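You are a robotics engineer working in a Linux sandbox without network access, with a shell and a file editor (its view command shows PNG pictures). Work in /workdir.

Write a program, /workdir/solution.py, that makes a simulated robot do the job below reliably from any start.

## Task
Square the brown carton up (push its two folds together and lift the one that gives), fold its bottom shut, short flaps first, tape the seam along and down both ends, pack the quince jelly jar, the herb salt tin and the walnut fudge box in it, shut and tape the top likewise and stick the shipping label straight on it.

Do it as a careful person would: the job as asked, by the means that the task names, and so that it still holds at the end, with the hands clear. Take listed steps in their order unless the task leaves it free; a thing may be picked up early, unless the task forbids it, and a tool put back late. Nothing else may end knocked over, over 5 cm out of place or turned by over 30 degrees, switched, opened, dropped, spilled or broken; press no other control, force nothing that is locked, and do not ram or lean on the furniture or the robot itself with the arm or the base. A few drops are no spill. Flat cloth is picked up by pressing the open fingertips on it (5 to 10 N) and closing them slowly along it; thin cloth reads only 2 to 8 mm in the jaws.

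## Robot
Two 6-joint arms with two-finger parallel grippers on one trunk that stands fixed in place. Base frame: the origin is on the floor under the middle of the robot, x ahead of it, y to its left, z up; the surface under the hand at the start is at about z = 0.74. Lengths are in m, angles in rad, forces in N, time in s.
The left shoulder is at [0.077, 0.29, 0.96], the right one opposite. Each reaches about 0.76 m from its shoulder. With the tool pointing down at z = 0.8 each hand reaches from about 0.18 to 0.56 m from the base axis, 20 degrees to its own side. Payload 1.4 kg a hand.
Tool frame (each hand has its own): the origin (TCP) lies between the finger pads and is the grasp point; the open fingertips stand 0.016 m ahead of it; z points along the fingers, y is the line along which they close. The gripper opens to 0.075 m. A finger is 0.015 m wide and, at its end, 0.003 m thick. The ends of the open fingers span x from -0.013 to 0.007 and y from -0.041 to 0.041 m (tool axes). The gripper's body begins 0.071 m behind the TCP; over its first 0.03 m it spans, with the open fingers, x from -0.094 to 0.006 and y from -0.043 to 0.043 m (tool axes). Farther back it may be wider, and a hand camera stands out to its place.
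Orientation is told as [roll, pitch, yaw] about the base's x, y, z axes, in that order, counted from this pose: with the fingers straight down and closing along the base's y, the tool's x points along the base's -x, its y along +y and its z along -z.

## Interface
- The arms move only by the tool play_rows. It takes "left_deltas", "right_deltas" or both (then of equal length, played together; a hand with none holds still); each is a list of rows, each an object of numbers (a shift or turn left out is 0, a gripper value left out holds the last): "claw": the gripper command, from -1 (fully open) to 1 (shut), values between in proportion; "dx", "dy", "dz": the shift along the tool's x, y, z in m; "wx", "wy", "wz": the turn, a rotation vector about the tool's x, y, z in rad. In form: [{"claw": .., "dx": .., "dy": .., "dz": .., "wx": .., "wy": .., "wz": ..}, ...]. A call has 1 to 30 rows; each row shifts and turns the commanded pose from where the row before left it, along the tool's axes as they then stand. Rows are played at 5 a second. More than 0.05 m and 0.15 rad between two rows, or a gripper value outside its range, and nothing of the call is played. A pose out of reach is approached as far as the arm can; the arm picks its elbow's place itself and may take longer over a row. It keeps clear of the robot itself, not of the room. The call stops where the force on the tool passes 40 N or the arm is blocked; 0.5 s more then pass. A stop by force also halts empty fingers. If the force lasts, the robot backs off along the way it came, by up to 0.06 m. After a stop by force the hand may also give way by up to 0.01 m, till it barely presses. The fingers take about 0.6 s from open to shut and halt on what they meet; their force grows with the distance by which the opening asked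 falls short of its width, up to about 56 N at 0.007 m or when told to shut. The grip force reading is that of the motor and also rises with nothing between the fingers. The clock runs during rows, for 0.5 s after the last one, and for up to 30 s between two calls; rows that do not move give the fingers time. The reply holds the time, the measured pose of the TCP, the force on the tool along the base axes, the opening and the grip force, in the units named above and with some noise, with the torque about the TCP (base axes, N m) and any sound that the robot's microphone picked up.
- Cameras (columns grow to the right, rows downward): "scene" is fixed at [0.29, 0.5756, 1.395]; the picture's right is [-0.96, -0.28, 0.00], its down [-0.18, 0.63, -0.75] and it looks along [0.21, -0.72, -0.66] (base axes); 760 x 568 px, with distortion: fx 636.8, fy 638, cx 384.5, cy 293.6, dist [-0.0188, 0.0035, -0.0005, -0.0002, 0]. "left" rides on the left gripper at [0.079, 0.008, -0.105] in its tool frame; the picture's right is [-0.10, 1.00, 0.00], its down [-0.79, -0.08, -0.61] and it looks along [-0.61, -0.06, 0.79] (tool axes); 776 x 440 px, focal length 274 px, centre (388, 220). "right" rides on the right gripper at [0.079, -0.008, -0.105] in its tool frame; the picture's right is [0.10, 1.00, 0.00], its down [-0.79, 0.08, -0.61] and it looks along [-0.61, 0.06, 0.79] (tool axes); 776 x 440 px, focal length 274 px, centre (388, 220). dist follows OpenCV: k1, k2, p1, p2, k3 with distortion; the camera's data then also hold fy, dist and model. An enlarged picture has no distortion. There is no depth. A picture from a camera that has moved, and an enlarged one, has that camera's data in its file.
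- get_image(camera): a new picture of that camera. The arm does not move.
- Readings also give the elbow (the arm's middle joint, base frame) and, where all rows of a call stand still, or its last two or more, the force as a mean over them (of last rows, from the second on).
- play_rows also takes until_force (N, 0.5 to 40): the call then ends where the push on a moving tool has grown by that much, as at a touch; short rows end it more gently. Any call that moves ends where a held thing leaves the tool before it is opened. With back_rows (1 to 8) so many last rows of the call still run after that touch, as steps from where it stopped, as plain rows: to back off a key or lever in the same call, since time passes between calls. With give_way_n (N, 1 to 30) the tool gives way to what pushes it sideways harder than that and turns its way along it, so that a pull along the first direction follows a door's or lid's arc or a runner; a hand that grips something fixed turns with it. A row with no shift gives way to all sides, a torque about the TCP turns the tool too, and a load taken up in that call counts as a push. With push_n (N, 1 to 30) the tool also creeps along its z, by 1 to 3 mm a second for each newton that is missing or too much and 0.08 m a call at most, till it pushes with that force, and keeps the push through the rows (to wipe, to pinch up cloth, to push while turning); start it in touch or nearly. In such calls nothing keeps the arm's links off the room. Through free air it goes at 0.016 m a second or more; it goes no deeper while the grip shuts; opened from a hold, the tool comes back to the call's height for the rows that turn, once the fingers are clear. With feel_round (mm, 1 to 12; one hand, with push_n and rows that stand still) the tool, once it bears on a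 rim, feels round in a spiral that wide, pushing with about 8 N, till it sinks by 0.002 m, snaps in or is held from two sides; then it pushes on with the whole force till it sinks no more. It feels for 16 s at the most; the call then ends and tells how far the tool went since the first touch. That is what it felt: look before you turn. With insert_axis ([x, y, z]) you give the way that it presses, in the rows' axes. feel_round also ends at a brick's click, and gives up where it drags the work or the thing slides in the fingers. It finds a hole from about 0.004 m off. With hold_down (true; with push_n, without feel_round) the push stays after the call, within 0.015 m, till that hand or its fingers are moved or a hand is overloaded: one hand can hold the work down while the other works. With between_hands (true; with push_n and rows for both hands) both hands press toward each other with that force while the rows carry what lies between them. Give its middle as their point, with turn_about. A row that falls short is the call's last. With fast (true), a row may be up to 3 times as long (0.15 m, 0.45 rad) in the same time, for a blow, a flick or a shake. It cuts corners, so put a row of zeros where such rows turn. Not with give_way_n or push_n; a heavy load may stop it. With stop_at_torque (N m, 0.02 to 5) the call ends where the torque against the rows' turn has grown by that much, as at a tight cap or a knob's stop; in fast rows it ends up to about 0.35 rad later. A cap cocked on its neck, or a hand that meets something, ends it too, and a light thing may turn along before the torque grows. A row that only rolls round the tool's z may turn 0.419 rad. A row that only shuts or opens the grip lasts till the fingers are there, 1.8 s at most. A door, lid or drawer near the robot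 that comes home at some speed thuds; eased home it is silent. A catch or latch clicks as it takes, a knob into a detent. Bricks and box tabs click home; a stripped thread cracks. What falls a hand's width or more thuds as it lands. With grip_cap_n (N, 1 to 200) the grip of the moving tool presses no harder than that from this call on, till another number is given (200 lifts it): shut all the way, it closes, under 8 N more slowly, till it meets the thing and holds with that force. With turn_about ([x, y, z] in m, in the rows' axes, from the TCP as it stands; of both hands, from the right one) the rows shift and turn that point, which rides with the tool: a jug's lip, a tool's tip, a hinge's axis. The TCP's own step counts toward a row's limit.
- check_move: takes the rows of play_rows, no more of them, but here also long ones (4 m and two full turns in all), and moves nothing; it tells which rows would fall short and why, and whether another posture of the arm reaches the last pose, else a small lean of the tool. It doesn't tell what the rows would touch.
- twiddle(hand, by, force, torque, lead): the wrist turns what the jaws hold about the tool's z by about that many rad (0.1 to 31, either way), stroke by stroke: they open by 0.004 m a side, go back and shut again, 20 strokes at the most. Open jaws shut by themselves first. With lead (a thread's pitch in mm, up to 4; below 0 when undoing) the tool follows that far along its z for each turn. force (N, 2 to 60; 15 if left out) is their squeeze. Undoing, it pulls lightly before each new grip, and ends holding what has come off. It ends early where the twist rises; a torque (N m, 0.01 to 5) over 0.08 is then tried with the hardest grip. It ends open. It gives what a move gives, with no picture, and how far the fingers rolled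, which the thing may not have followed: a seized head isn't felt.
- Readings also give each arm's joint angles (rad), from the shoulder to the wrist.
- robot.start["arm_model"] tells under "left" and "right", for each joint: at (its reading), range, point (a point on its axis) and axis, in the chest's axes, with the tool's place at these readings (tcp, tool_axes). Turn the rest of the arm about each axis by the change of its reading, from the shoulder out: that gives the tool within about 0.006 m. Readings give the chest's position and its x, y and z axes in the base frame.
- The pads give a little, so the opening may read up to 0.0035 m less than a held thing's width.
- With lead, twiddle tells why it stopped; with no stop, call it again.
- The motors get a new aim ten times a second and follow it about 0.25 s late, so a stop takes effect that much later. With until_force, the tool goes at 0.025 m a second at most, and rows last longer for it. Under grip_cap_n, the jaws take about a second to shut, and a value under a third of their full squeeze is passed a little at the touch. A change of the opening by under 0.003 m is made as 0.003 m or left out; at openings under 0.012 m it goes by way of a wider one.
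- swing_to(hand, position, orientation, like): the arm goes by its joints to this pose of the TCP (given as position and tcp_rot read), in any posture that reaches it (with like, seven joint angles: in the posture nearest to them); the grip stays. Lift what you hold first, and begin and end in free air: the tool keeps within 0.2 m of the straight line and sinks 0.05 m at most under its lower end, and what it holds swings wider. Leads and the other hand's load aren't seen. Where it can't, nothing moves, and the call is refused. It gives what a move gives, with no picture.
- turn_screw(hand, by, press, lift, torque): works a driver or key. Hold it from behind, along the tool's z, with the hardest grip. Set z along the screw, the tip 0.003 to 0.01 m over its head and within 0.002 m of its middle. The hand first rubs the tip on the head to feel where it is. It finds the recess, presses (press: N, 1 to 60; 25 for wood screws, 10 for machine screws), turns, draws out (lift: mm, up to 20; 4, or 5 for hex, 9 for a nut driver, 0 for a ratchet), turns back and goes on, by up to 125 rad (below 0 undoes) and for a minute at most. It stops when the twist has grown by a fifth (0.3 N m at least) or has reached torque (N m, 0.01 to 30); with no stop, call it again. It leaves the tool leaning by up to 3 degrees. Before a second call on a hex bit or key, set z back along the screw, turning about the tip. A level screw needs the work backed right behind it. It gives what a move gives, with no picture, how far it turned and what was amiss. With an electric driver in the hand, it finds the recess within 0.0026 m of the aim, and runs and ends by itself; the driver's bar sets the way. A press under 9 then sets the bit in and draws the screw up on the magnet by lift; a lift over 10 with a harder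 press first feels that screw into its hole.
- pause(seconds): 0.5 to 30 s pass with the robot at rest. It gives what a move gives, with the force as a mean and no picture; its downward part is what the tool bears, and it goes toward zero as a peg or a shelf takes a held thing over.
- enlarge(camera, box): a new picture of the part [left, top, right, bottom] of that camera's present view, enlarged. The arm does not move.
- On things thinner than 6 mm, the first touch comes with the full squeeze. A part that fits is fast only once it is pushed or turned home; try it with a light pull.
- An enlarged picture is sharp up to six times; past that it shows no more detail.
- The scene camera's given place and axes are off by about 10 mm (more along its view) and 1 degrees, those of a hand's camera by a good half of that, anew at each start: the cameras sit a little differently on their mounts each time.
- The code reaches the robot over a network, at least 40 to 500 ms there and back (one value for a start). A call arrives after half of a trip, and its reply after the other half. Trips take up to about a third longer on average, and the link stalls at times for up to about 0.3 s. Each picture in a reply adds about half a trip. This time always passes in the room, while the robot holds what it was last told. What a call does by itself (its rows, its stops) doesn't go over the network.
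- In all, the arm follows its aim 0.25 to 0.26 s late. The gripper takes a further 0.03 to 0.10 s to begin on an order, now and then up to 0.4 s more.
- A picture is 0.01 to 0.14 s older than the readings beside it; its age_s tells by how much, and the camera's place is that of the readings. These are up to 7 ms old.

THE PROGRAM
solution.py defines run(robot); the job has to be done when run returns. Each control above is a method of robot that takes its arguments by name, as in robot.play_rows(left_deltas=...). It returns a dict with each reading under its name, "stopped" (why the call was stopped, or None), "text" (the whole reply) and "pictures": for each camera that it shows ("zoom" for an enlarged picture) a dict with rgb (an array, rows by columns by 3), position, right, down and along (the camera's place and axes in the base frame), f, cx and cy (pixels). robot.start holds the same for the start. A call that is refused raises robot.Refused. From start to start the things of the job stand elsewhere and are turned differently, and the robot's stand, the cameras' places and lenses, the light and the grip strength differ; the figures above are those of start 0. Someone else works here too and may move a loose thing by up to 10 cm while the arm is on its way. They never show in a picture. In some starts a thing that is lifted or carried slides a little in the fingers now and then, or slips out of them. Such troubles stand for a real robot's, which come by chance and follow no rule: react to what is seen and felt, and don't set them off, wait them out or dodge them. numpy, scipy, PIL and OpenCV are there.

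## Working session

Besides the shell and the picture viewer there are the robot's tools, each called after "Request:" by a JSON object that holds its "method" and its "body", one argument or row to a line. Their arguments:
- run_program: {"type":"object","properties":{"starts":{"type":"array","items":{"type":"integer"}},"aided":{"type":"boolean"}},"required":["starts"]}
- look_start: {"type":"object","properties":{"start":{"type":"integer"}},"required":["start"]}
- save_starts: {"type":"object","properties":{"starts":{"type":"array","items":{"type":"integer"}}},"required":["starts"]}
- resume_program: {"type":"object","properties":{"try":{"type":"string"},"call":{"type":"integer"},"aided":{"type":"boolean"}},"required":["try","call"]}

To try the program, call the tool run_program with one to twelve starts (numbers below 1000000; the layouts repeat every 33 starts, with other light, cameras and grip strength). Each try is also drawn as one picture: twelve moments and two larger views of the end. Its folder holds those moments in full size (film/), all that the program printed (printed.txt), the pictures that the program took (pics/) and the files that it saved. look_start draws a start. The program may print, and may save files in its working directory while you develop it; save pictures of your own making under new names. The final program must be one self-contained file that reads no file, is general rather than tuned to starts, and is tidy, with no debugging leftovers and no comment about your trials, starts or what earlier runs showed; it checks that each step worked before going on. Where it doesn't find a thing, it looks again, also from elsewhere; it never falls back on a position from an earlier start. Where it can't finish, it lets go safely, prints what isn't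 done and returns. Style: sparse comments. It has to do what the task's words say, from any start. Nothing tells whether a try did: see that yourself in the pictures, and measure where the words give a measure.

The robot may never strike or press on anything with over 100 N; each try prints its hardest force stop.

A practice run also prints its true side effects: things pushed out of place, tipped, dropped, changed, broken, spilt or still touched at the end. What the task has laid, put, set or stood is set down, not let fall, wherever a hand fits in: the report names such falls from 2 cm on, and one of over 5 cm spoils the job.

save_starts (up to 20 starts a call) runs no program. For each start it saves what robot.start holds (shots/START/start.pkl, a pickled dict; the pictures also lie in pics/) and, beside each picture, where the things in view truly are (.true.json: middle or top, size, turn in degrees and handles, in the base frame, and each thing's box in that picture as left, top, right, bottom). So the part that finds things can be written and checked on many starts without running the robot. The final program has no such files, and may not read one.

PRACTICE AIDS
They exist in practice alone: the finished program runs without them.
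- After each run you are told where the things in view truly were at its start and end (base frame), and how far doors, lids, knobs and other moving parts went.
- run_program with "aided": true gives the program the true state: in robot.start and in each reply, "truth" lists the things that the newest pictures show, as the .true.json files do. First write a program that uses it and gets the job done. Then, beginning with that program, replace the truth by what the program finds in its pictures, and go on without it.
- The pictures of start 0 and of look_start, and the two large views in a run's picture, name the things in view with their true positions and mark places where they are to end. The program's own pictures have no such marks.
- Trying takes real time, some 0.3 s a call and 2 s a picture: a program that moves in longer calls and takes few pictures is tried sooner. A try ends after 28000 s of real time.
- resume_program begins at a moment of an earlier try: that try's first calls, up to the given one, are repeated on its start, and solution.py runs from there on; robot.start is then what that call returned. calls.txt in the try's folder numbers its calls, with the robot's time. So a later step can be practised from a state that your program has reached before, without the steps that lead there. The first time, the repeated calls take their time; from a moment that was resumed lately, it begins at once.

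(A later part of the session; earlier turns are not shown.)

```bash
cd /workdir; cat src/e_camera.py src/f_survey.py src/g_seeing.py
```

```text
# ---------------------------------------------------------------- pictures

def camera_pose(data):
    u, _, v = np.linalg.svd(np.c_[data['right'], data['down'], data['along']])
    return pose(u @ v, data['position'])


def polygon(solid):
    _, half, radius = solid
    if not radius:
        return half[:2] * [[1, 1], [-1, 1], [-1, -1], [1, -1]]
    return rings([0, 0], radius + half[0], [0], 24)[:, :2]


def pierces(solids, eye, rays):
    """Which of the rays from the eye meet a solid."""
    hit = np.zeros(len(rays), bool)
    for solid in solids:
        frame, half, _ = solid
        corners = polygon(solid)
        outward = unit(np.cross(np.c_[np.roll(corners, -1, 0) - corners, np.zeros(len(corners))], EZ))
        normals = np.vstack([outward, EZ, -EZ])
        room = np.r_[(outward[:, :2] * corners).sum(1), half[2], half[2]] - normals @ apply(frame, eye)
        slope = normals @ frame[:3, :3] @ rays.T
        t = room[:, None] / np.where(slope == 0, 1e-12, slope)
        hit |= np.where(slope < 0, t, 0).max(0) < np.where(slope >= 0, t, np.inf).min(0)
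    return hit


def outline(solids, eye, spacing):
    """Points on the solids' joint outline as the eye sees it, the way out at each, and the solid it belongs to."""
    points, directions, owners = [], [], []
    for k, solid in enumerate(solids):
        flat = polygon(solid)
        low, high = (apply(inv(solid[0]), np.c_[flat, np.full(len(flat), s * solid[1][2])]) for s in (-1, 1))
        starts = np.vstack([low, high, low])
        spans = np.vstack([np.roll(low, -1, 0), np.roll(high, -1, 0), high]) - starts
        counts = np.round(np.linalg.norm(spans, axis=1) / spacing + 0.25 * bool(solid[2])).astype(int)
        edge = np.repeat(np.arange(len(counts)), counts)
        part = (np.arange(len(edge)) - (np.cumsum(counts) - counts)[edge] + 0.5) / counts[edge]
        points.append(starts[edge] + spans[edge] * part[:, None])
        directions.append(spans[edge])
        owners.append(np.full(len(edge), k))
    P = np.vstack(points)
    side = unit(np.cross(np.vstack(directions), P - eye))
    one, other = (pierces(solids, eye, P + s * 1e-4 * side - eye) for s in (1, -1))
    keep = one != other
    return P[keep], np.where(one[:, None], -side, side)[keep], np.concatenate(owners)[keep]


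class View:
    """A picture as logarithms (red over green, green over blue, lightness), without what the robot hides."""

    def __init__(self, camera, data, T, blockers):
        self.camera, self.T, self.rgb = camera, T, data['rgb']
        self.f, self.centre = data['f'], np.array([data['cx'], data['cy']]) - 0.5
        height, width = self.rgb.shape[:2]
        rows, columns = grid(np.arange(1.5, height, 4), np.arange(1.5, width, 4))
        hidden = pierces(blockers, self.eye, self.rays(np.c_[columns, rows]) @ T[:3, :3].T)
        hidden = cv2.dilate(hidden.reshape(len(set(rows)), -1).astype(np.uint8), np.ones((3, 3)))
        self.free = cv2.resize(hidden, (width, height), interpolation=cv2.INTER_NEAREST) == 0
        red, green, blue = np.log(cv2.GaussianBlur(self.rgb.astype(np.float32), (0, 0), 0.6) + 4).transpose(2, 0, 1)
        self.colour = np.dstack([red - green, green - blue, (red + green + blue) / 3])
        self.colour[~self.free] = np.nan

    @property
    def eye(self):
        return self.T[:3, 3]

    def rays(self, pixels):
        return np.c_[(pixels - self.centre) / self.f, np.ones(len(pixels))]

    def pixels(self, P):
        Y = (P - self.eye) @ self.T[:3, :3]
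        return np.where(Y[..., 2:] > 0.02, Y[..., :2] / np.maximum(Y[..., 2:], 0.02) * self.f + self.centre, -99)

    def pixel_size(self, P):
        return np.linalg.norm(P - self.eye, axis=-1) / self.f

    def tinted(self, tint, blur=0.0):
        F = self.colour @ np.float32(tint)
        if blur > 0.8:
            weight = cv2.GaussianBlur(self.free.astype(np.float32), (0, 0), blur)
            F = np.where(self.free, cv2.GaussianBlur(np.nan_to_num(F), (0, 0), blur) / (weight + 1e-6), np.nan)
        return F

    def read(self, F, P, order=1):
        return map_coordinates(F, np.moveaxis(self.pixels(P)[..., ::-1], -1, 0), order=order, cval=np.nan)

    def edges(self, solids, tint, reach):
        """Outline points in view, their ways out, solids, and how far out the tint drops (nan where it doesn't)."""
        P, side, owner = outline(solids, self.eye, 0.006)
        if not len(P):
            return P, side, owner, np.zeros(0)
        half = np.maximum(reach / 5, 1.6 * self.pixel_size(P))[:, None, None]
        F = self.tinted(tint, 0.35 * np.median(half[:, 0, 0] / self.pixel_size(P)))
        across = np.linspace(-reach, reach, 25)
        line = P[:, None] + across[:, None] * side[:, None]
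        along = unit(np.cross(side, P - self.eye))[:, None] * 0.0015
        drop = sum(self.read(F, line + k * along - half * side[:, None]) -
                   self.read(F, line + k * along + half * side[:, None]) for k in (-1, 0, 1)) / 3
        seen = np.isfinite(drop[:, 9:16]).all(1)
        drop = drop[seen]
        k = np.clip(np.nan_to_num(np.minimum(drop, 1 + drop / 9) * (1 - 0.4 * (across / reach) ** 2)).argmax(1), 3, 21)
        near = np.take_along_axis(drop, k[:, None] + np.arange(-3, 4), 1)
        peak = np.nan_to_num(near).argmax(1)
        a, b, c = np.take_along_axis(near, np.clip(peak, 1, 5)[:, None] + np.arange(-1, 2), 1).T
        offset = across[k + peak - 3] + (a - c) / np.minimum(a - 2 * b + c, -1e-9) * reach / 24
        return P[seen], side[seen], owner[seen], np.where((b > 0.35) & (b >= a) & (b >= c), offset, np.nan)


def scan(views, model, guesses, radius, step):
    """The best of the guesses (x, y, ...), each shifted all over a disc, and how much of its outline is there.

    model(guess) lists the parts of a thing, each as its solids and the tint under which they stand out.
    """
    dx, dy = grid(*[np.arange(-round(radius / step), round(radius / step) + 1) * step] * 2)
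    shifts = np.c_[dx, dy, 0 * dx][np.hypot(dx, dy) <= radius + 1e-6]
    middle = np.r_[guesses[0][:2], TABLE]
    maps = [[view.tinted(tint, 0.35 * step / view.pixel_size(middle)) for view in views]
            for _, tint in model(guesses[0])]
    best = (-1, guesses[0])
    for x in guesses:
        found, seen = 0, 25
        for (solids, _), pictures in zip(model(x), maps):
            for view, F in zip(views, pictures):
                P, side, _ = (part[::1 + len(part) // 40] for part in outline(solids, view.eye, 0.008))
                inner, outer = (view.read(F, P + s * step * side + shifts[:, None], 0) for s in (-0.9, 0.9))
                drop = np.clip(inner - outer, -0.5, 1) - 0.6 * np.clip(np.abs(inner - outer) - 3, 0, 1)
                found, seen = found + np.nansum(drop, 1), seen + np.isfinite(drop).sum(1)
        k = np.argmax(found / seen)
        if (found / seen)[k] > best[0]:
            best = ((found / seen)[k], np.r_[x[:2] + shifts[k, :2], x[2:]])
    return best[1], best[0]


def fit(views, model, x, spread, reaches=(.012, .008, .004, .003)):
    """Fits a model's outline to the views. Returns its numbers, the share of outline found, and their errors."""
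    x, first, prior = np.array(x, float), np.array(x, float), np.array(spread) ** -2.0
    for reach in reaches:
        slopes, offsets, weights = [], [], []
        for (solids, tint), *others in zip(model(x), *(model(x + d) for d in np.eye(len(x)) * 1e-5)):
            moves = [inv(np.array([s[0] for s in other])) @ np.array([s[0] for s in solids]) for other, _ in others]
            for view in views:
                P, side, owner, offset = view.edges(solids, tint, reach)
                slopes.append(np.array([((M[owner, :3, :3] @ P[..., None])[..., 0] + M[owner, :3, 3] - P) * side
                                        for M in moves]).sum(-1).T / 1e-5)
                offsets.append(offset)
                weights.append(np.full(len(P), 0.0012 ** -2 * 8 / (30 + len(P))))
        J, offset, weight = np.vstack(slopes), np.concatenate(offsets), np.concatenate(weights)
        weight, offset = np.where(np.isfinite(offset), weight, 0), np.nan_to_num(offset, nan=1.0)
        step = np.zeros(len(x))
        for _ in range(6):
            w = weight / (1 + ((offset - J @ step) / (reach / 3 + 0.0005)) ** 2) ** 2
            H = J.T @ (J * w[:, None]) + np.diag(prior)
            step = np.linalg.solve(H, J.T @ (w * offset) + prior * (first - x))
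        x = x + step
    share = (np.abs(offset - J @ step) < 0.0025).sum() / (len(offset) + 5)
    return x, share, np.sqrt(np.diag(np.linalg.inv(H)))


def view_pose(rig, hand, target, direction, distance, spread=24):
    """A free pose from which the hand's camera sees the target, beside the fingers, along about that direction."""
    arm = rig[hand]
    sight = axes(direction, [.3, .5, .1])
    sights, cost = variants(sight, (sight[:, 0], spread), (sight[:, 1], spread), weight=0.6)
    sights, cost = sights[::3], cost[::3]
    u, v, roll = grid((-.5, 0, .5), (-.45, -.25), rad(np.arange(0, 360, 20)))
    inside = rz(roll) @ np.array([axes([a, b, 1], EX).T for a, b in zip(u, v)])
    cameras = pose(sights[:, None] @ inside, (target - sights[:, :, 2] * distance)[:, None])
    options = cameras.reshape(-1, 4, 4) @ inv(arm.mount @ arm.lens)
    cost = (cost[:, None] + abs(u) * 0.2).ravel()
    cost += 0.05 * np.abs(arm.angles(options) - arm.angles(arm.aim)).max(1)
    points = np.vstack([hand_points(OPEN), arm.load])
    return options[arm.select('look', options, [(np.eye(4), rig.solids(hand))], points, cost, 0.03)]
# ---------------------------------------------------------------- getting to know the robot and the table

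ASIDE = {hand: fk(hand, np.array([-.7, -.3, 1.9, 1.1, 1.57, 0])) for hand in HANDS}
UNKNOWN = {'low': box(np.eye(4), [.2, -1, .7], [1.2, 1, .85]), 'far': box(np.eye(4), [.6, -1, .7], [1.2, 1, 1.1])}
SIGHTS = {'right': [(.45, -.17)] * 8 + [(.45, -.55)] * 2, 'left': [(.45, -.15)] * 8 + [(.45, .15)] * 2}


def survey_poses(rig, hand):
    """Postures as unlike one another as can be, from each of which the camera looks at the table."""
    q = np.random.default_rng(0).uniform([-.7, -.6, .9, -.8, .6, -1.8], [1.2, 1.1, 2.5, 1.35, 2.5, 1.8], (60000, 6))
    T = fk(hand, q)
    q = q[(T[:, 2, 3] > 0.88) & (T[:, 0, 3] > 0.24) & (T[:, 2, 2] < -0.3)]
    chosen = []
    for target in SIGHTS[hand][::-1]:
        u, v, depth = apply(inv(fk(hand, q) @ rig[hand].lens), [*target, TABLE]).T
        good = q[(abs(u) < 0.45 * depth) & (abs(v / depth + 0.28) < 0.17) & (abs(depth - 0.37) < 0.11)][:600]
        good = good[rig[hand].clearance(good, hand_points(OPEN), rig.solids(hand), most=0.05) > 0.035]
        others = np.array(chosen or [good.mean(0)])
        chosen.append(good[np.linalg.norm((good[:, None] - others) * [2, 2, 2, 1.5, 1.5, 1], axis=2).min(1).argmax()])
    order = [ik(hand, rig[hand].aim)[0]]
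    while chosen:
        order.append(chosen.pop(int(np.argmin(np.linalg.norm(np.array(chosen) - order[-1], axis=1)))))
    return fk(hand, np.array(order[1:]))


def look_around(rig):
    """Views from the hands, the joint angles read at each, and views from the scene camera."""
    views, angles, scenes = [], [], [rig.view('scene', margin=0.015)]
    rig.things['unknown'] = UNKNOWN
    rig.travel(**ASIDE, jaws=dict.fromkeys(HANDS, OPEN))
    for hand in HANDS:
        for T in survey_poses(rig, hand):
            rig.travel(**{hand: T})
            views.append(rig.view(hand, margin=0.004))
            angles.append(rig[hand].joints())
        rig.travel(**{hand: ASIDE[hand]})
    del rig.things['unknown']
    return views, np.array(angles), scenes + [rig.view('scene', margin=0.015)]


# How far off may be: each arm's joints, its camera and its tool in a plain posture, then the flat carton.
DOUBT = np.r_[np.tile(np.r_[rad([.4, .8, .7, 4, 2, 4]), .006, .006, .009, rad([.6] * 3), .006, .006, .004,
                            rad([.8, .8, .1])], 2), 1, 1, 1]
PLAIN = np.array([0, .23, 1.58, 1.33, 1.57, 0])
FINGER_ENDS = np.array([[.007, -.0386, .016], [.007, .0386, .016]])
ROUNDS = ((15, 0), (5, 0), (3, 0), (8, .03), (6, .02), (4, .012), (2, .008), (1.2, .004), (.8, .003))


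def skew(A, B, u, v):
    """By what angle the rays u and v of the cameras A and B miss each other."""
    u, v, t = (A[..., :3, :3] @ u[..., None])[..., 0], (B[..., :3, :3] @ v[..., None])[..., 0], (B - A)[..., :3, 3]
    a, b = np.cross(t, u), np.cross(t, v)
    return (a * v).sum(1) / np.sqrt((a * a + b * b).sum(1))


def matches(views):
    """Pairs of views and their rays to the same features."""
    sift, rays, looks, pairs = cv2.SIFT_create(1500, contrastThreshold=0.012), [], [], []
    for view in views:
        mask = cv2.erode(view.free.astype(np.uint8), np.ones((13, 13)))
        spots, look = sift.detectAndCompute(cv2.cvtColor(view.rgb, cv2.COLOR_RGB2GRAY), mask)
        rays.append(view.rays(np.array([spot.pt for spot in spots]) - 0.25))
        looks.append(np.sqrt(look / look.sum(1, keepdims=True)))
    for i, j in zip(*np.triu_indices(len(views), 1)):
        unlike = 2 - 2 * looks[i] @ looks[j].T
        first, second = np.partition(unlike, 1, axis=1)[:, :2].T
        mate = unlike.argmin(1)
        sure = (first < 0.6 * second) & (unlike.argmin(0)[mate] == np.arange(len(mate)))
        u, v = rays[i][sure], rays[j][mate[sure]]
        near = np.abs(skew(views[i].T, views[j].T, u, v)) < 0.15
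        u, v = u[near], v[near]
        if len(u) >= 12:
            agree = cv2.findEssentialMat(u[:, :2], v[:, :2], np.eye(3), cv2.RANSAC, .999, 1.2 / views[i].f)[1]
            if agree is not None and agree.sum() >= 10:
                pairs += [(i, j, u[k], v[k]) for k in np.flatnonzero(agree)[::1 + agree.sum() // 40]]
    need(len(pairs) > 200, 'the cameras see too little to be calibrated')
    return [np.array(column) for column in zip(*pairs)]


def fingertips(views, lens):
    """The pixels of the two open fingertips, which are dark in all views of a hand."""
    light = np.percentile([cv2.cvtColor(view.rgb, cv2.COLOR_RGB2GRAY) for view in views], 80, axis=0)
    pixels = []
    for Y in apply(inv(lens), FINGER_ENDS):
        left, top = (Y[:2] / Y[2] * views[0].f + views[0].centre - 50).astype(int)
        patch = light[top:top + 110, left:left + 100]
        blobs = cv2.connectedComponents(np.uint8(patch < np.percentile(patch, [5, 70]).mean()))[1]
        rows, columns = np.nonzero(blobs == 1 + np.bincount(blobs[-1], minlength=2)[1:].argmax())
        pixels.append([left + columns[rows < rows.min() + 2].mean(), top + rows.min() - 0.5])
    return np.array(pixels)


def calibrate(rig, views, angles):
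    """Finds the joints' offsets and the cameras' true places from features, fingertips and the flat carton."""
    i, j, u, v = matches(views)
    tips = [fingertips([view for view in views if view.camera == hand], rig[hand].lens) for hand in HANDS]

    def footing(hand, y):
        return nudge(shift(fk(hand, PLAIN)[:3, 3]), y[12:]) @ shift(-fk(hand, PLAIN + y[:6])[:3, 3])

    def cameras(x):
        return np.vstack([footing(hand, y) @ nudge(fk(hand, q + y[:6]), y[6:12]) @ rig[hand].lens
                          for hand, q, y in zip(HANDS, np.split(angles, 2), np.split(x[:-3], 2))])

    def misses(x, sightings):
        C = cameras(x)
        parts = [skew(C[i], C[j], u, v) * views[0].f]
        for hand, y, pixels in zip(HANDS, np.split(x[:-3], 2), tips):
            Y = apply(inv(nudge(np.eye(4), y[6:12]) @ rig[hand].lens), FINGER_ENDS)
            parts += [(Y[:, :2] / Y[:, 2:] * views[0].f + views[0].centre - pixels).ravel()] * 6
        for k, P, normals in sightings:
            Y = apply(inv(C[k]) @ planar(*x[-3:]), P)
            parts.append((unit(Y) * normals).sum(1) * views[k].f)
        return np.concatenate(parts)

    def sighting(k, reach):
        P, side, _, offset = views[k].edges(*flat_carton(x[-3:])[0], reach)
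        P, side, offset = (part[np.isfinite(offset)] for part in (P, side, offset))
        normals = unit(np.cross(P + side * offset[:, None] - views[k].eye, np.cross(side, P - views[k].eye)))
        return k, apply(inv(planar(*x[-3:])), P), normals @ views[k].T[:3, :3]

    x = np.zeros(len(DOUBT))
    for scale, reach in ROUNDS:
        if reach and not x[-3:].any():
            x[-3:] = find_flat(views)
        sightings = [sighting(k, reach) for k in range(len(views)) if reach]
        for _ in range(2):
            r = misses(x, sightings)
            J = np.array([misses(x + d, sightings) - r for d in np.eye(len(x)) * 1e-6]).T / 1e-6
            w = 0.3 / (scale ** 2 + r ** 2)
            x -= np.linalg.solve(J.T @ (J * w[:, None]) + np.diag(DOUBT ** -2), J.T @ (w * r) + x / DOUBT ** 2)
        for view, T in zip(views, cameras(x)):
            view.T = T
    need(np.median(np.abs(r)) < 1, 'the cameras could not be calibrated')
    for (hand, arm), y in zip(rig.arms.items(), np.split(x[:-3], 2)):
        arm.adjust(y[:6], footing(hand, y))
        arm.mount, arm.aim = nudge(np.eye(4), y[6:12]), arm.now()
    rig.debug_cal(x, r[:len(i)], r[len(i):])
    return x[-3:]


def align_scene(views, parts, middle):
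    """The correction of the scene camera's place under which the outlines of the known parts fit its views."""
    def motion(x):
        return pose(rotv(x[3:]), x[:3]) @ shift(-middle)

    def model(x):
        return [([(frame @ inv(motion(x)), *size) for frame, *size in solids], tint) for solids, tint in parts]

    x = scan(views, model, [np.r_[middle, 0, 0, 0]], 0.06, 0.006)[0]
    return inv(motion(fit(views, model, x, (.02, .02, .015, .015, .015, .02), (.012, .012, .008, .005, .003, .003))[0]))
# ---------------------------------------------------------------- seeing the things

# Weights on a view's colours under which each kind of surface stands out from the table by about 1.
CARDBOARD, LIT_CARDBOARD = (1, 4.4, .6), (0, 1.5, 1.2)
PURPLE, GOLD, GREEN, RED, LIGHT, DARK = (0, -1.5, 0), (-.5, 1.5, 1), (-2.5, .3, 0), (1, -1, 0), (0, -.5, 1), (0, 0, -1)
FLAT = rad(2)


def plate(T, lo, hi, z):
    return box(T, [*lo, z - 1e-4], [*hi, z])


def disc(T, radius, z):
    return cylinder(T, radius, z - 1e-4, z)


def flat_carton(x):
    panels = Carton(planar(*x), FLAT).panels()
    return [([plate(T, lo[:2], hi[:2], lo[2]) for name, T, lo, hi in panels if np.ravel(name)[0] in ('left', 'back')],
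             LIT_CARDBOARD)]


def appearance(name):
    """The model of a loose thing, by its x, y and yaw."""
    def model(x):
        T = planar(*x)
        if name == 'box':
            return [(list(solids_of(name, T).values()), PURPLE)]
        if name == 'jar':
            return [([disc(T, .0235, .073)], GOLD)]
        if name == 'tin':
            return [([disc(T, .0265, .059)], (0, 0, 1.3)), ([cylinder(T, .0255, 0, .04)], GREEN)]
        if name == 'gun':
            return [([box(T, [-.149, -.027, .014], [-.026, -.007, .044]), disc(T @ shift([.037, .008, 0]), .0365, .053)], RED)]
        return [([plate(T, -LABEL / 2, LABEL / 2, LABEL_HEIGHT)], LIGHT)]
    return model


SYMMETRY = {'box': np.pi, 'jar': 0, 'tin': 0, 'gun': 2 * np.pi, 'label': np.pi}


def find(views, name, middle, radius):
    """Looks for a thing all over a disc. Returns its x, y and yaw, and the share of its outline that is there."""
    model, step = appearance(name), 0.008
    yaws = np.arange(0, SYMMETRY[name] + 1e-6, rad(8 if name == 'gun' else 15))
    x = scan(views, model, [(*middle, yaw) for yaw in yaws], radius, step)[0]
    return fit(views, model, x, (.02, .02, .2 if SYMMETRY[name] else 1e-6))[:2]


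def find_flat(views):
    """The flat carton's x, y and yaw; the slots between its flaps tell which way round it lies."""
    def sheet(x):
        return [([plate(planar(*x), [-.177, -.125], [.177, .125], .01)], CARDBOARD)]

    def slot_darkness(x):
        P = np.stack(np.meshgrid(np.arange(.02, .06, .002), np.arange(.065, .11, .005), [.011]), -1)[:, :, 0]
        light = np.array([view.read(view.colour[..., 2], apply(planar(*x), P * [1, end, 1])).mean(0)
                          for view in views for end in ENDS.values()])
        return np.nansum(np.median(light, 1) - light.min(1))

    x, score = scan(views[::2], sheet, [(.45, -.17, yaw) for yaw in rad(np.arange(0, 180, 8))], 0.3, 0.016)
    need(score > 0.3, 'the flat carton is not to be seen')
    x = fit(views, sheet, x, (.03, .03, .2), (.02, .012))[0]
    ways = [np.r_[x[:2] - rz(yaw)[:2, 0] * SHORT / 2, yaw] for yaw in (x[2], x[2] - np.pi)]
    return fit(views, flat_carton, max(ways, key=slot_darkness), (.03, .03, .2))[0]


def fit_carton(views, c, radius):
    """Fits the carton's place and folds. Returns it, the share of its outline that is there, and the error left."""
    middle, flat = c.middle(), c.angle == FLAT
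    loose = [(name, end) for name in CREASE for end in ENDS if not flat and c.flaps.get((name, end)) != np.pi / 2]
    stiff = flat or len(loose) < 8
    spread = [.02, .02, .15, 1e-4 if flat else .02 if stiff else .15, *(.2 if end == 'bottom' else .06 for _, end in loose)]

    def shaped(x):
        return c.but(planar(*x[:3], 0) @ shift(-middle * [1, 1, 0]) @ c.frame, c.angle + x[3] * (not flat),
                     {key: c.flaps.get(key, 0) + bend for key, bend in zip(loose, x[4:])})

    def model(x):
        s = shaped(x)
        return flat_carton([*s.frame[:2, 3], heading(s.frame[:3, 0])]) if flat else [(list(s.solids().values()), CARDBOARD)]

    x = np.r_[middle[:2], np.zeros(len(spread) - 2)]
    if radius:
        x = scan(views, model, [x + turn * np.eye(len(x))[2] for turn in rad(np.arange(-40, 41, 8))], radius, 0.01)[0]
    x, share, errors = fit(views, model, x, spread, (.02, .012, .008, .005, .004))
    return shaped(x), share, np.linalg.norm(errors[:4] * [1, 1, .1, .07])


def short_of_flap(view, C, tip):
    """How far the flat carton's upper flap begins beyond a fingertip, along the carton's y."""
    eye, tip = apply(inv(C), [view.eye, tip])
    level = eye + (tip - eye) * (eye[2] - 0.0095) / (eye[2] - tip[2])
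    offsets = np.arange(-160, 141) / 4000
    P = apply(C, level + np.stack(np.meshgrid(np.arange(-.04, -.009, .002), offsets, [0]), -1)[:, :, 0])
    light, tan = (np.ma.masked_invalid(view.read(view.tinted(tint), P)).mean(1).filled(np.nan)
                  for tint in ((0, 0, 1), (0, 3, .5)))
    line = np.minimum(np.roll(light, 8), np.roll(light, -8)) - light
    score = line + np.roll(line, 30) + np.roll(tan, 18) - np.roll(tan, 42)
    return offsets[45 + np.nan_to_num(score[45:-10], nan=-9).argmax()]


def plan_view(views, things):
    """Cells on the table's plane, and how much lighter than the table each mostly looks (nan at known things)."""
    cells = np.stack(np.meshgrid(np.arange(10, 90) / 100, np.arange(-100, 55) / 100, [TABLE]), -1)[:, :, 0]
    known = [solid for solids in things.values() for solid in solids.values()]
    away = np.min([distance(solid, cells + EZ * z) for solid in known for z in (.005, .03)], 0)
    beside = np.min([distance(solid, cells) for solid in things['carton'].values()], 0) < 0.06
    layers = []
    for camera in {view.camera for view in views}:
        light = np.array([np.where(pierces(known, view.eye, cells.reshape(-1, 3) - view.eye).reshape(away.shape),
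                                   np.nan, view.read(view.tinted((0, 1, 1), 1.5), cells, 0))
                          for view in views if view.camera == camera])
        layers += list(light - np.nanmedian(light[:, beside & (away > 0.02)]))
    return cells, np.where(away > 0.025, np.ma.median(np.ma.masked_invalid(layers), 0).filled(np.nan), np.nan)


def map_table(views, things, middle):
    """A frame on the table's right front corner (x to the back), its width, and boxes round unknown things on it."""
    cells, light = plan_view(views, things)
    along, deep = np.meshgrid(np.arange(-100, 101) / 100, np.arange(-35, 36) / 100)

    def turned(yaw):
        P = apply(planar(*middle, yaw), np.stack([deep, along, 0 * deep], -1))
        return map_coordinates(light, (P - cells[0, 0])[..., 1::-1].transpose(2, 0, 1) * 100, order=1, cval=np.nan)

    def edge(F):
        step = np.nansum(np.clip(F[:-2] - F[2:], -0.25, 0.25), 1)
        return step.max(), step.argmax() + 1

    yaw = max(rad(np.arange(-60, 60, 1.0)), key=lambda yaw: edge(turned(yaw)[:30, 50:150])[0])
    F = turned(yaw)
    front = edge(F[:30, 50:150])[1]
    right, left = (1 - edge(side[:70])[1] / 100 for side in (F[front:].T, F[front:].T[::-1]))
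    table, others = planar(*middle, yaw) @ shift([deep[front, 0], -right, 0]), {}
    P = apply(inv(table), cells)
    on = (P[..., 0] > 0.03) & (P[..., 1] > 0.03) & (P[..., 1] < right + left - 0.03) & (cells[..., 0] > 0.2)
    odd = cv2.morphologyEx(np.uint8(on & ((light > 0.6) | (light < -0.45))), cv2.MORPH_OPEN, np.ones((5, 5)))
    count, patches = cv2.connectedComponents(odd)
    for k in range(1, count):
        lo, hi = P[patches == k].min(0), P[patches == k].max(0)
        others[k] = box(table, lo, hi + EZ * min((hi - lo).max() / 2, 0.2))
    return table, right + left, others
```

```bash
cd /workdir; cat src/h_carton.py
```

```text
# ---------------------------------------------------------------- squaring up and moving the carton

SPOT = {False: (0.439, -0.176, rad(135)), True: (0.485, -0.203, rad(133))}
TURNED = (0.425, -0.18, rad(112))
PAD = np.array([.003, -OPEN / 2, .011])
EDGE = EY * (CREASE['front'] + FLAP)
SPLAY = rad(-18)
MOVABLE = ('carton', 'gun', *GOODS)


def beyond_tips(width):
    points = hand_points(width)
    return points[points[:, 2] < -0.012]


def touch_options(point, R, *turns):
    options, cost = variants(R, *turns)
    return pose(options, -options @ point), cost


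def on_fold(angle, out=0.0, up=0.0):
    """Where a pad lies on the right wall, next to the fold that gives, in the carton's frame."""
    lean = rad(np.interp(angle, [50, 100], [40, 22]))
    W = Carton(np.eye(4), rad(angle)).wall('right')[0]
    point = apply(W, [np.interp(angle, [15, 50], [.1415, .1285]), -.072, -CARD]) + [out, 0, up]
    return pose(axes([-np.sin(lean), 0, -np.cos(lean)], -EY), point)


def on_strip(y, z):
    return shift([.022, y, z])


def plan_opening(rig, C):
    """How the left hand pins the lower flap and the right one lifts the fold, and the merit of that."""
    solids = rig.solids(without=MOVABLE)
    pins, cost = touch_options(TIP, axes([.4, .62, -1], -EX), (EX, 7), ([0, .85, .53], 30), (EZ, 12))
    strip, push = C @ on_strip(-.117, .004), C[:3, :3] @ [0, 2, -8]
    k, merit = rig['left'].best_of(pins, [(strip, solids, push), (C @ on_strip(-.145, .03), solids)], beyond_tips(0), cost)
    if merit < 0.1:
        return None, None, merit
    solids.update(rig['left'].solids(strip @ pins[k], 0, push))
    pads, cost = touch_options(PAD, np.eye(3), (EY, 55), (EZ, 14), (EX, 7))
    stages = [(C @ on_fold(*p), solids) for p in ((2, .01, .035), (2, .014), (18,), (50,), (48, .02, .04), (103,))]
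    j, other = rig['right'].best_of(pads, stages, beyond_tips(OPEN), cost)
    return pins[k], pads[j], min(merit, other)


def plan_slide(rig, C, D):
    """The two hands' poses against the flat carton's folds, in its frame, and their merit."""
    holds, merit = {}, 1
    for hand, x, ways in (('left', -.111, [axes([.35, 0, -1], -EX)]),
                          ('right', .256, [axes(-EZ, EX), axes([.5, 0, -1], -EY)])):
        options, cost = touch_options(TIP, ways, (EY, 15), (EX, 45), (EZ, 20))
        stages = [(T @ shift([x + SIDE[hand] * .008, 0, up]), rig.solids(without=MOVABLE, flat=Carton(T, FLAT).solids()))
                  for T, up in ((C, .04), (C, 0), (D, 0))]
        k, own = rig[hand].best_of(options, stages, beyond_tips(0), cost, 0.015)
        holds[hand], merit = shift([x, 0, .002]) @ options[k], min(merit, own)
    return holds, merit


def flat_goal(rig):
    """The nearest place for the flat carton at which it can be opened and stood up."""
    C = rig.carton.frame
    x, y, turn = grid(np.arange(-2, 5) * .025, np.arange(-4, 2) * .03, rad([-30, -20, -10, 0, 10, 20]))
    costs = np.hypot(np.hypot(x, y), turn * 0.25) * 3
    rim = shell([-.11, -.127, .005], [.255, .127, .005], .03)
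    best = (-9, None)
    for k in np.argsort(costs):
        D = shift([x[k], y[k], 0]) @ C @ shift(EX * .07) @ pose(rz(turn[k])) @ shift(-EX * .07)
        worth = 0.6 if costs[k] else 1
        if best[0] >= min(worth - costs[k], 0.35):
            break
        if costs[k] and (rig.on_table(apply(D, [[.022, -.14, 0], [.26, -.072, 0]])).min() < 0.005 or
                         rig.room(apply(D, rim), MOVABLE).min() < 0.02):
            continue
        merit = plan_opening(rig, D)[2]
        if merit > max(0.1, best[0] + costs[k]):
            merit = min(merit, plan_standing(rig, Carton(D, rad(45)))[0], plan_slide(rig, C, D)[1] if costs[k] else 1)
        if merit > 0.1:
            best = max(best, (min(merit, worth) - costs[k], D), key=lambda pair: pair[0])
    need(best[1] is not None, 'the flat carton lies out of reach')
    return best[1]


def slide_flat(rig, D):
    C = rig.carton.frame
    holds, merit = plan_slide(rig, C, D)
    need(merit > 0.1, 'the flat carton cannot be slid')

    def both(T, out=0.0, up=0.0):
        return {hand: T @ shift([SIDE[hand] * out, 0, up]) @ holds[hand] for hand in HANDS}

    def squeeze(T, force, down):
        return {hand: T[:3, :3] @ [-SIDE[hand] * force, 0, -down] for hand in HANDS}

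    rig.travel(**both(C, .01, .04), jaws=dict.fromkeys(HANDS, 0))
    C = rig.confirm(0.015).frame
    rig.settle(*HANDS)
    rig.expect(Carton(D, FLAT))
    rig.move(**both(C, .01), step=.015, pushes=squeeze(C, 0, 1.5))
    rig.move(**both(C), step=.005, pushes=squeeze(C, 3.5, 1.5))
    rig.move(**both(D), step=.01, turn=.03, pushes=squeeze(D, 3.5, 1.5))
    rig.move(**both(D, .01), step=.01, pushes=squeeze(D, 0, 0))
    rig.move(**both(D, .01, .05))
    rig.review()


def pin_flap(rig, C, pin):
    """Sets the left fingertips on the strip of the lower flap that the upper one leaves bare."""
    y = -.124
    for _ in range(6):
        rig.move(left=C @ on_strip(y - .008, .02) @ pin, pushes={'left': 0 * EZ}, step=.015)
        rig.move(left=C @ on_strip(y, .004) @ pin, step=.005)
        rig.press(left=C[:3, :3] @ [0, .7, -3])
        miss = short_of_flap(rig.view('left'), C, apply(rig['left'].now(), FINGER_ENDS.mean(0))) - 0.0042
        rig.debug(f'pin {y:.4f} {miss:.4f}')
        if abs(miss) < 0.0016:
            break
        y += np.clip(miss, -.01, .01)
    need(abs(miss) < 0.0016, 'the lower flap cannot be pinned')
    rig.press(left=C[:3, :3] @ [0, 2, -8])


def open_up(rig):
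    """Pins the lower flap, pushes the right fold toward the left one and lifts it till the walls give."""
    c = rig.carton
    pin, pad, merit = plan_opening(rig, c.frame)
    need(merit > 0.1, 'the flat carton lies out of reach')
    rig['right'].point = PAD
    rig.travel(left=c.frame @ on_strip(-.145, .035) @ pin, right=c.frame @ on_fold(2, .01, .035) @ pad,
               jaws={'left': 0, 'right': OPEN})
    C = rig.confirm(0.015).frame
    pin_flap(rig, C, pin)
    rig.expect(Carton(C, rad(45)), Carton(C, FLAT), Carton(C, rad(22)))
    rig.move(right=C @ on_fold(2, .016, .015) @ pad, step=.01)
    rig.settle('right')
    rig.move(right=C @ on_fold(2, .014) @ pad, step=.01, pushes={'right': -EZ * 2.5})
    rig.move(right=C @ on_fold(2, .002) @ pad, step=.005, pushes={'right': C[:3, :3] @ [-3.5, -.4, -2]})
    rig.debug('touch')
    rig.move(right=[C @ on_fold(t) @ pad for t in np.linspace(3, 20, 12)], step=.008, turn=.1,
             pushes={'right': C[:3, :3] @ [-4, -.4, 1]})
    rig.debug('20')
    rig.move(right=[C @ on_fold(t) @ pad for t in np.linspace(22, 103, 48)], step=.02, turn=.1,
             pushes={'right': C[:3, :3] @ [-1.5, -.4, 0]})
    rig.debug('opened')
    rig.move(right=[C @ on_fold(*p) @ pad for p in (*((t, .004) for t in np.linspace(95, 48, 7)), (48, .02, .05))],
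             step=.025, pushes={'right': 0 * EZ})
    rig.debug('eased')
    rig.press(left=0 * EZ)
    rig.move(left=C @ on_strip(-.155, .04) @ pin)
    rig.debug('unpinned')
    rig['right'].point = TIP
    rig.believe(rig.outcomes[0])
    rig.travel(left=REST['left'])
    rig.review()


def slanted(slant, side):
    """The tool's axes with the jaws astride a flap, coming in over its free edge at a slant."""
    z = np.c_[np.sin(rad(slant)), -np.cos(rad(slant)), 0 * slant]
    y = side[:, None] * EZ
    return np.stack([np.cross(y, z), y, z], -1)


def pinches(slants, places, depth):
    """Ways to take a flap by its faces, in the flap's frame, with the slant and the place of each."""
    slant, place, side = grid(slants, places, (-1, 1))
    tips = np.c_[place, 0 * place + FLAP - depth, 0 * place]
    return pose(slanted(slant, side), tips) @ shift(-TIP), slant, place


def pinched(rig, *hands):
    need(min(rig[hand].width for hand in hands) > 0.0008, 'a flap is not between the fingers')


def tilted(E, degrees):
    """The carton's frame when it is tilted about the far edge of its lowest flap, which lies at E."""
    return E @ pose(rx(-rad(degrees))) @ shift(-EDGE)


def astride(F, degrees, aside):
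    """A flap's frame, tipped outward about its free edge and shifted to its outer side."""
    return F @ shift(EY * FLAP) @ pose(rx(-rad(degrees))) @ shift([0, -FLAP, -aside])


def rising(c, lift, askew):
    """The states of the half-open carton on its way from lying to standing at the work spot."""
    goal = standing(*np.add(SPOT[False], [0, 0, rad(askew)]), c.angle)
    first, last = c.frame @ shift(EDGE), goal.frame @ shift(EDGE) @ pose(rx(np.pi / 2))
    way = [(0, 34, 0, .5), (.05, 38, .6, 1), (.25, 45, 1, 1), (.5, 52, 1, 1), (.75, 62, 1, 1), (1, 72, .5, 1),
           (1, 78, 0, .5), (1, 90, 0, .1)]
    return [c.but(tilted(raised(between(first, last, t), up * lift), tilt), flaps={BACK: SPLAY * hanging})
            for t, tilt, up, hanging in way]


def before_flap(c, pitch):
    return shift(EZ * .015 - c.frame[:3, 1] * .035) @ astride(c.flap(*BACK), pitch, .022)


def plan_standing(rig, c, askews=(0,)):
    """The merit of the right hand's best hold on the upper long flap, that hold, its pitch, and the carton's way."""
    holds, slant, place = pinches(range(-56, 57, 8), (-.06, -.03, 0, .03, .06), 0.035)
    around, best = rig.solids(without=MOVABLE), (-9, None, None, None)
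    for askew, lift, pitch in zip(*grid(askews, (.03, .06, .09), (40, 52))):
        way, extra = rising(c, lift, askew), lift + 0.005 * (pitch + askew) - 0.23
        stages = [(T, {**around, **s.solids([BACK])})
                  for T, s in ((before_flap(c, pitch), c), *((s.flap(*BACK), s) for s in way))]
        k, merit = rig['right'].best_of(holds, stages, hand_points(.02), abs(place) * 2 + abs(slant) * .002)
        merit = min(merit, rig.room(np.vstack([s.points() for s in way]), MOVABLE).min() / 0.025)
        best = max(best, (merit - extra, holds[k], pitch, way), key=lambda plan: plan[0])
        if merit > 0.7:
            break
    return best


def stand_up(rig):
    """The right hand takes the half-open carton by its upper long flap and stands it bottom up."""
    c = rig.carton
    merit, H, pitch, way = plan_standing(rig, c, (0, 20, 40))
    need(merit > -0.1, 'the right hand finds no way to stand the carton up')
    A = astride(c.flap(*BACK), pitch, .022) @ H
    rig.travel(right=before_flap(c, pitch) @ H, jaws={'right': OPEN})
    rig.confirm()
    rig.expect(way[-1], c)
    rig.move(right=A, step=.015)
    skews = np.linspace(pitch, 0, 7)
    widths = 0.035 * np.sin(rad(skews)) + 0.004
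    path = [astride(c.but(tilted(c.frame @ shift(EDGE), .7 * (pitch - skew))).flap(*BACK, -rad(.3 * (pitch - skew))),
                    skew, (width - 0.004) / 2) @ H for skew, width in zip(skews, widths)]
    rig.play({'right': [between(A, path[0], .5), path[0], path[0], *path, path[-1], path[-1]]},
             {'right': [widths[0] + .004] * 3 + [*widths[1:-1], 0]})
    pinched(rig, 'right')
    poses = [s.flap(*BACK) @ H for s in way]
    for part in (poses[1:6], poses[6:]):
        rig.move(right=part, step=.022)
    rig.settle('right', tries=1)
    rig.debug('stood')
    rig.grip('right', [.01, .03, .05], 5)
    rig.debug('let go')
    rig.move(right=raised(poses[-1], 0.012) @ shift(-EZ * 0.06))
    rig.review()


def square_up(rig, most=152):
    """Both hands take a long flap and push the two sharp folds together, past square, so that it stays square."""
    c, flaps = rig.carton, {'right': BACK, 'left': FRONT}
    holds, slant, place = pinches(range(-48, 49, 8), (-.06, -.03, 0, .03, .06), 0.035)

    def sheared(angle, up=0.006):
        s = standing(*SPOT[False], rad(angle))
        return s.but(raised(s.frame, up), flaps=dict.fromkeys(flaps.values(), SPLAY))

    states = [c.but(raised(c.frame, 0.006), flaps=dict.fromkeys(flaps.values(), SPLAY)), sheared(95), sheared(most)]
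    H = {}
    for hand, flap in flaps.items():
        stages = [(s.flap(*flap) @ shift(EY * out), {**rig.solids(carton=s.solids([flap])),
                                                     **(rig['right'].solids(s.flap(*BACK) @ H['right'], .02) if H else {})})
                  for s, out in ((states[0], .04), *((s, 0) for s in states))]
        H[hand] = holds[rig[hand].select('square the carton', holds, stages, hand_points(.02),
                                         abs(place) * 2 + abs(slant) * .002)]

    def both(states):
        return {hand: [s.flap(*flap) @ H[hand] for s in states] for hand, flap in flaps.items()}

    A = {hand: astride(c.flap(*flap), np.degrees(c.flaps.get(flap, 0) - SPLAY), 0) @ H[hand] for hand, flap in flaps.items()}
    rig.travel(**{hand: T @ shift(-EZ * .055) for hand, T in A.items()}, jaws=dict.fromkeys(HANDS, .06))
    rig.confirm(0.012)
    rig.expect(standing(*SPOT[False], rad(88)).folded(-6, -6))
    rig.move(**A, step=.02)
    rig.together(both([states[0].but(c.frame)]), jaws=dict.fromkeys(HANDS, 0))
    rig.press(2, left=0 * EZ)
    pinched(rig, *HANDS)
    rig.together(both([states[0], *map(sheared, np.linspace(np.degrees(c.angle) + 10, most, 11))]), .02)
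    rig.call('pause', seconds=4)
    rig.debug('sheared')
    rig.together(both([*map(sheared, np.linspace(most, 88, 6)), sheared(88, 0)]), .02)
    rig.play({hand: [rig[hand].aim] * 3 for hand in HANDS}, dict.fromkeys(HANDS, .05))
    rig.move(**{hand: raised(rig[hand].aim, .012) @ shift(-EZ * .075) for hand in HANDS})
    rig.review()


def turn_over(rig):
    """Two fingertips lift the carton by its ends and roll it toward its heavy, shut side."""
    c, lid = rig.carton, rig.carton.lid()
    first = lid[2, 2] > 0.5
    pivot = apply(lid, [0, 0, -.079])
    start, end = planar(*pivot[:2], heading(lid[:3, 0]), pivot[2]), planar(*TURNED, .821)
    top = .9 if first else .865
    way = [(0, pivot[2], 0, 0), (.15, (pivot[2] + top) / 2 + .005, 10, 10), (.5, top, 36, 36), (1, top - .01, 65, 65),
           (1, end[2, 3], 65, 90)]
    frames = [between(start, end, t) for t, *_ in way]
    frames = [raised(P, z - P[2, 3]) for P, (_, z, *_) in zip(frames, way)]
    H = {}
    for hand in HANDS:
        inward = EX * SIDE[hand]
        F = shift(-inward * (LONG / 2 + CARD))
        stages = [(start @ shift(-inward * .02) @ F, rig.solids())]
        for P, (*_, turn, roll) in zip(frames, way):
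            T = P @ pose(rx(rad(turn))) @ F
            body = c.but(P @ pose(rx(rad(roll))) @ inv(start) @ c.frame).solids()
            stages.append((T, rig.solids(carton=body), P[:3, :3] @ inward * 7))
        H[hand] = F @ rig[hand].choose('turn the carton over', stages,
                                       lambda R: 0.3 * np.abs(np.arccos(R[..., 2] @ inward) - rad(55)))

    def both(P, turn, out=0.0):
        return {hand: P @ pose(rx(rad(turn)), -EX * SIDE[hand] * out) @ H[hand] for hand in HANDS}

    def squeeze(P, force, up=0.0):
        return {hand: P[:3, 0] * SIDE[hand] * force + EZ * up for hand in HANDS}

    rig.travel(**both(start, 0, .02), jaws=dict.fromkeys(HANDS, 0))
    rig.confirm()
    on_side, shut = (c.but(end @ pose(rx(rad(roll))) @ inv(start) @ c.frame) for roll in (90 * first, 0))
    rig.expect(standing(*TURNED, upright=True), on_side.resting(), shut.resting())
    rig.move(**both(start, 0, .004), step=.01)
    rig.settle(*HANDS)
    rig.move(**both(start, 0), step=.005, pushes=squeeze(start, 7))
    for P, (*_, turn, roll) in zip(frames[1:], way[1:]):
        rig.together(both(P, turn), .015, .09, pushes=squeeze(P, 7, .6 * (roll < 90)))
        rig.debug(f'turn {roll}')
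    rig.press(**squeeze(end, 0))
    rig.move(**both(end, 65, .03), step=.012)
    rig.things['carton'] = {**rig.outcomes[0].solids(), 'side': box(end, [-.11, -.11, -.1], [.11, .11, .075])}
    rig.travel(**REST)
    rig.review()


def turned_over(rig):
    """Whether the carton stands upright. Its outline is the same either way up, so the tape has to tell."""
    c = rig.carton
    if abs(c.frame[2, 1]) > 0.7:
        place = (*c.middle()[:2], heading(c.frame[:3, 0]), c.angle)
        bottom_up = standing(*place).folded(90, 90, 90)
        cover = tape_cover(rig.views, bottom_up.lid(), np.arange(-.08, .081, .01))
        if np.isfinite(cover) and c.upright() == (cover > 0.5):
            rig.believe(bottom_up if cover > 0.5 else standing(*place, True))
    return rig.carton.upright()


def at_spot(c, within=0.014, degrees=4.5):
    x, y, yaw = SPOT[c.upright()]
    return np.linalg.norm(c.middle()[:2] - [x, y]) < within and abs(wrap(heading(c.frame[:3, 0]) - yaw)) < rad(degrees)


def shift_carton(rig):
    """A hand slides the open carton to the work spot by an upright flap."""
    c, plans = rig.carton, []
    goal = c.but(standing(*SPOT[c.upright()], c.angle, c.upright()).frame)
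    holds, slant, place = pinches(range(-48, 49, 8), (-.04, -.02, 0, .02, .04), .03)
    cost = abs(slant) * .003 + abs(place) * 3
    for hand, flap in (('right', BACK), ('right', FRONT), ('left', FRONT), ('left', BACK)):
        stages = [(raised(s.flap(*flap), up), rig.solids(carton=s.solids([flap]))) for s in (c, goal) for up in (0, .045)]
        k, merit = rig[hand].best_of(holds, stages, hand_points(.04), cost)
        plans.append((min(merit, 0.4), hand, c.flap(*flap) @ holds[k], goal.flap(*flap) @ holds[k]))
    merit, hand, A, B = max(plans, key=lambda plan: plan[0])
    need(merit > 0.1, 'no hand finds a way to slide the carton')
    rig.travel(**{other_of(hand): REST[other_of(hand)]})
    rig.travel(**{hand: raised(A, 0.045)}, jaws={hand: 0.05})
    rig.confirm(0.012)
    rig.expect(goal)
    rig.move(**{hand: A}, step=0.02)
    rig.settle(hand)
    rig.grip(hand, [.03, .015, .005, 0], 5)
    pinched(rig, hand)
    rig.move(**{hand: [raised(between(A, B, t), 0.003) for t in (.2, .8)] + [B]}, step=0.015, turn=0.07)
    rig.settle(hand)
    rig.grip(hand, 0.04, 4)
    rig.move(**{hand: raised(B, 0.045)})
    rig.review()
```

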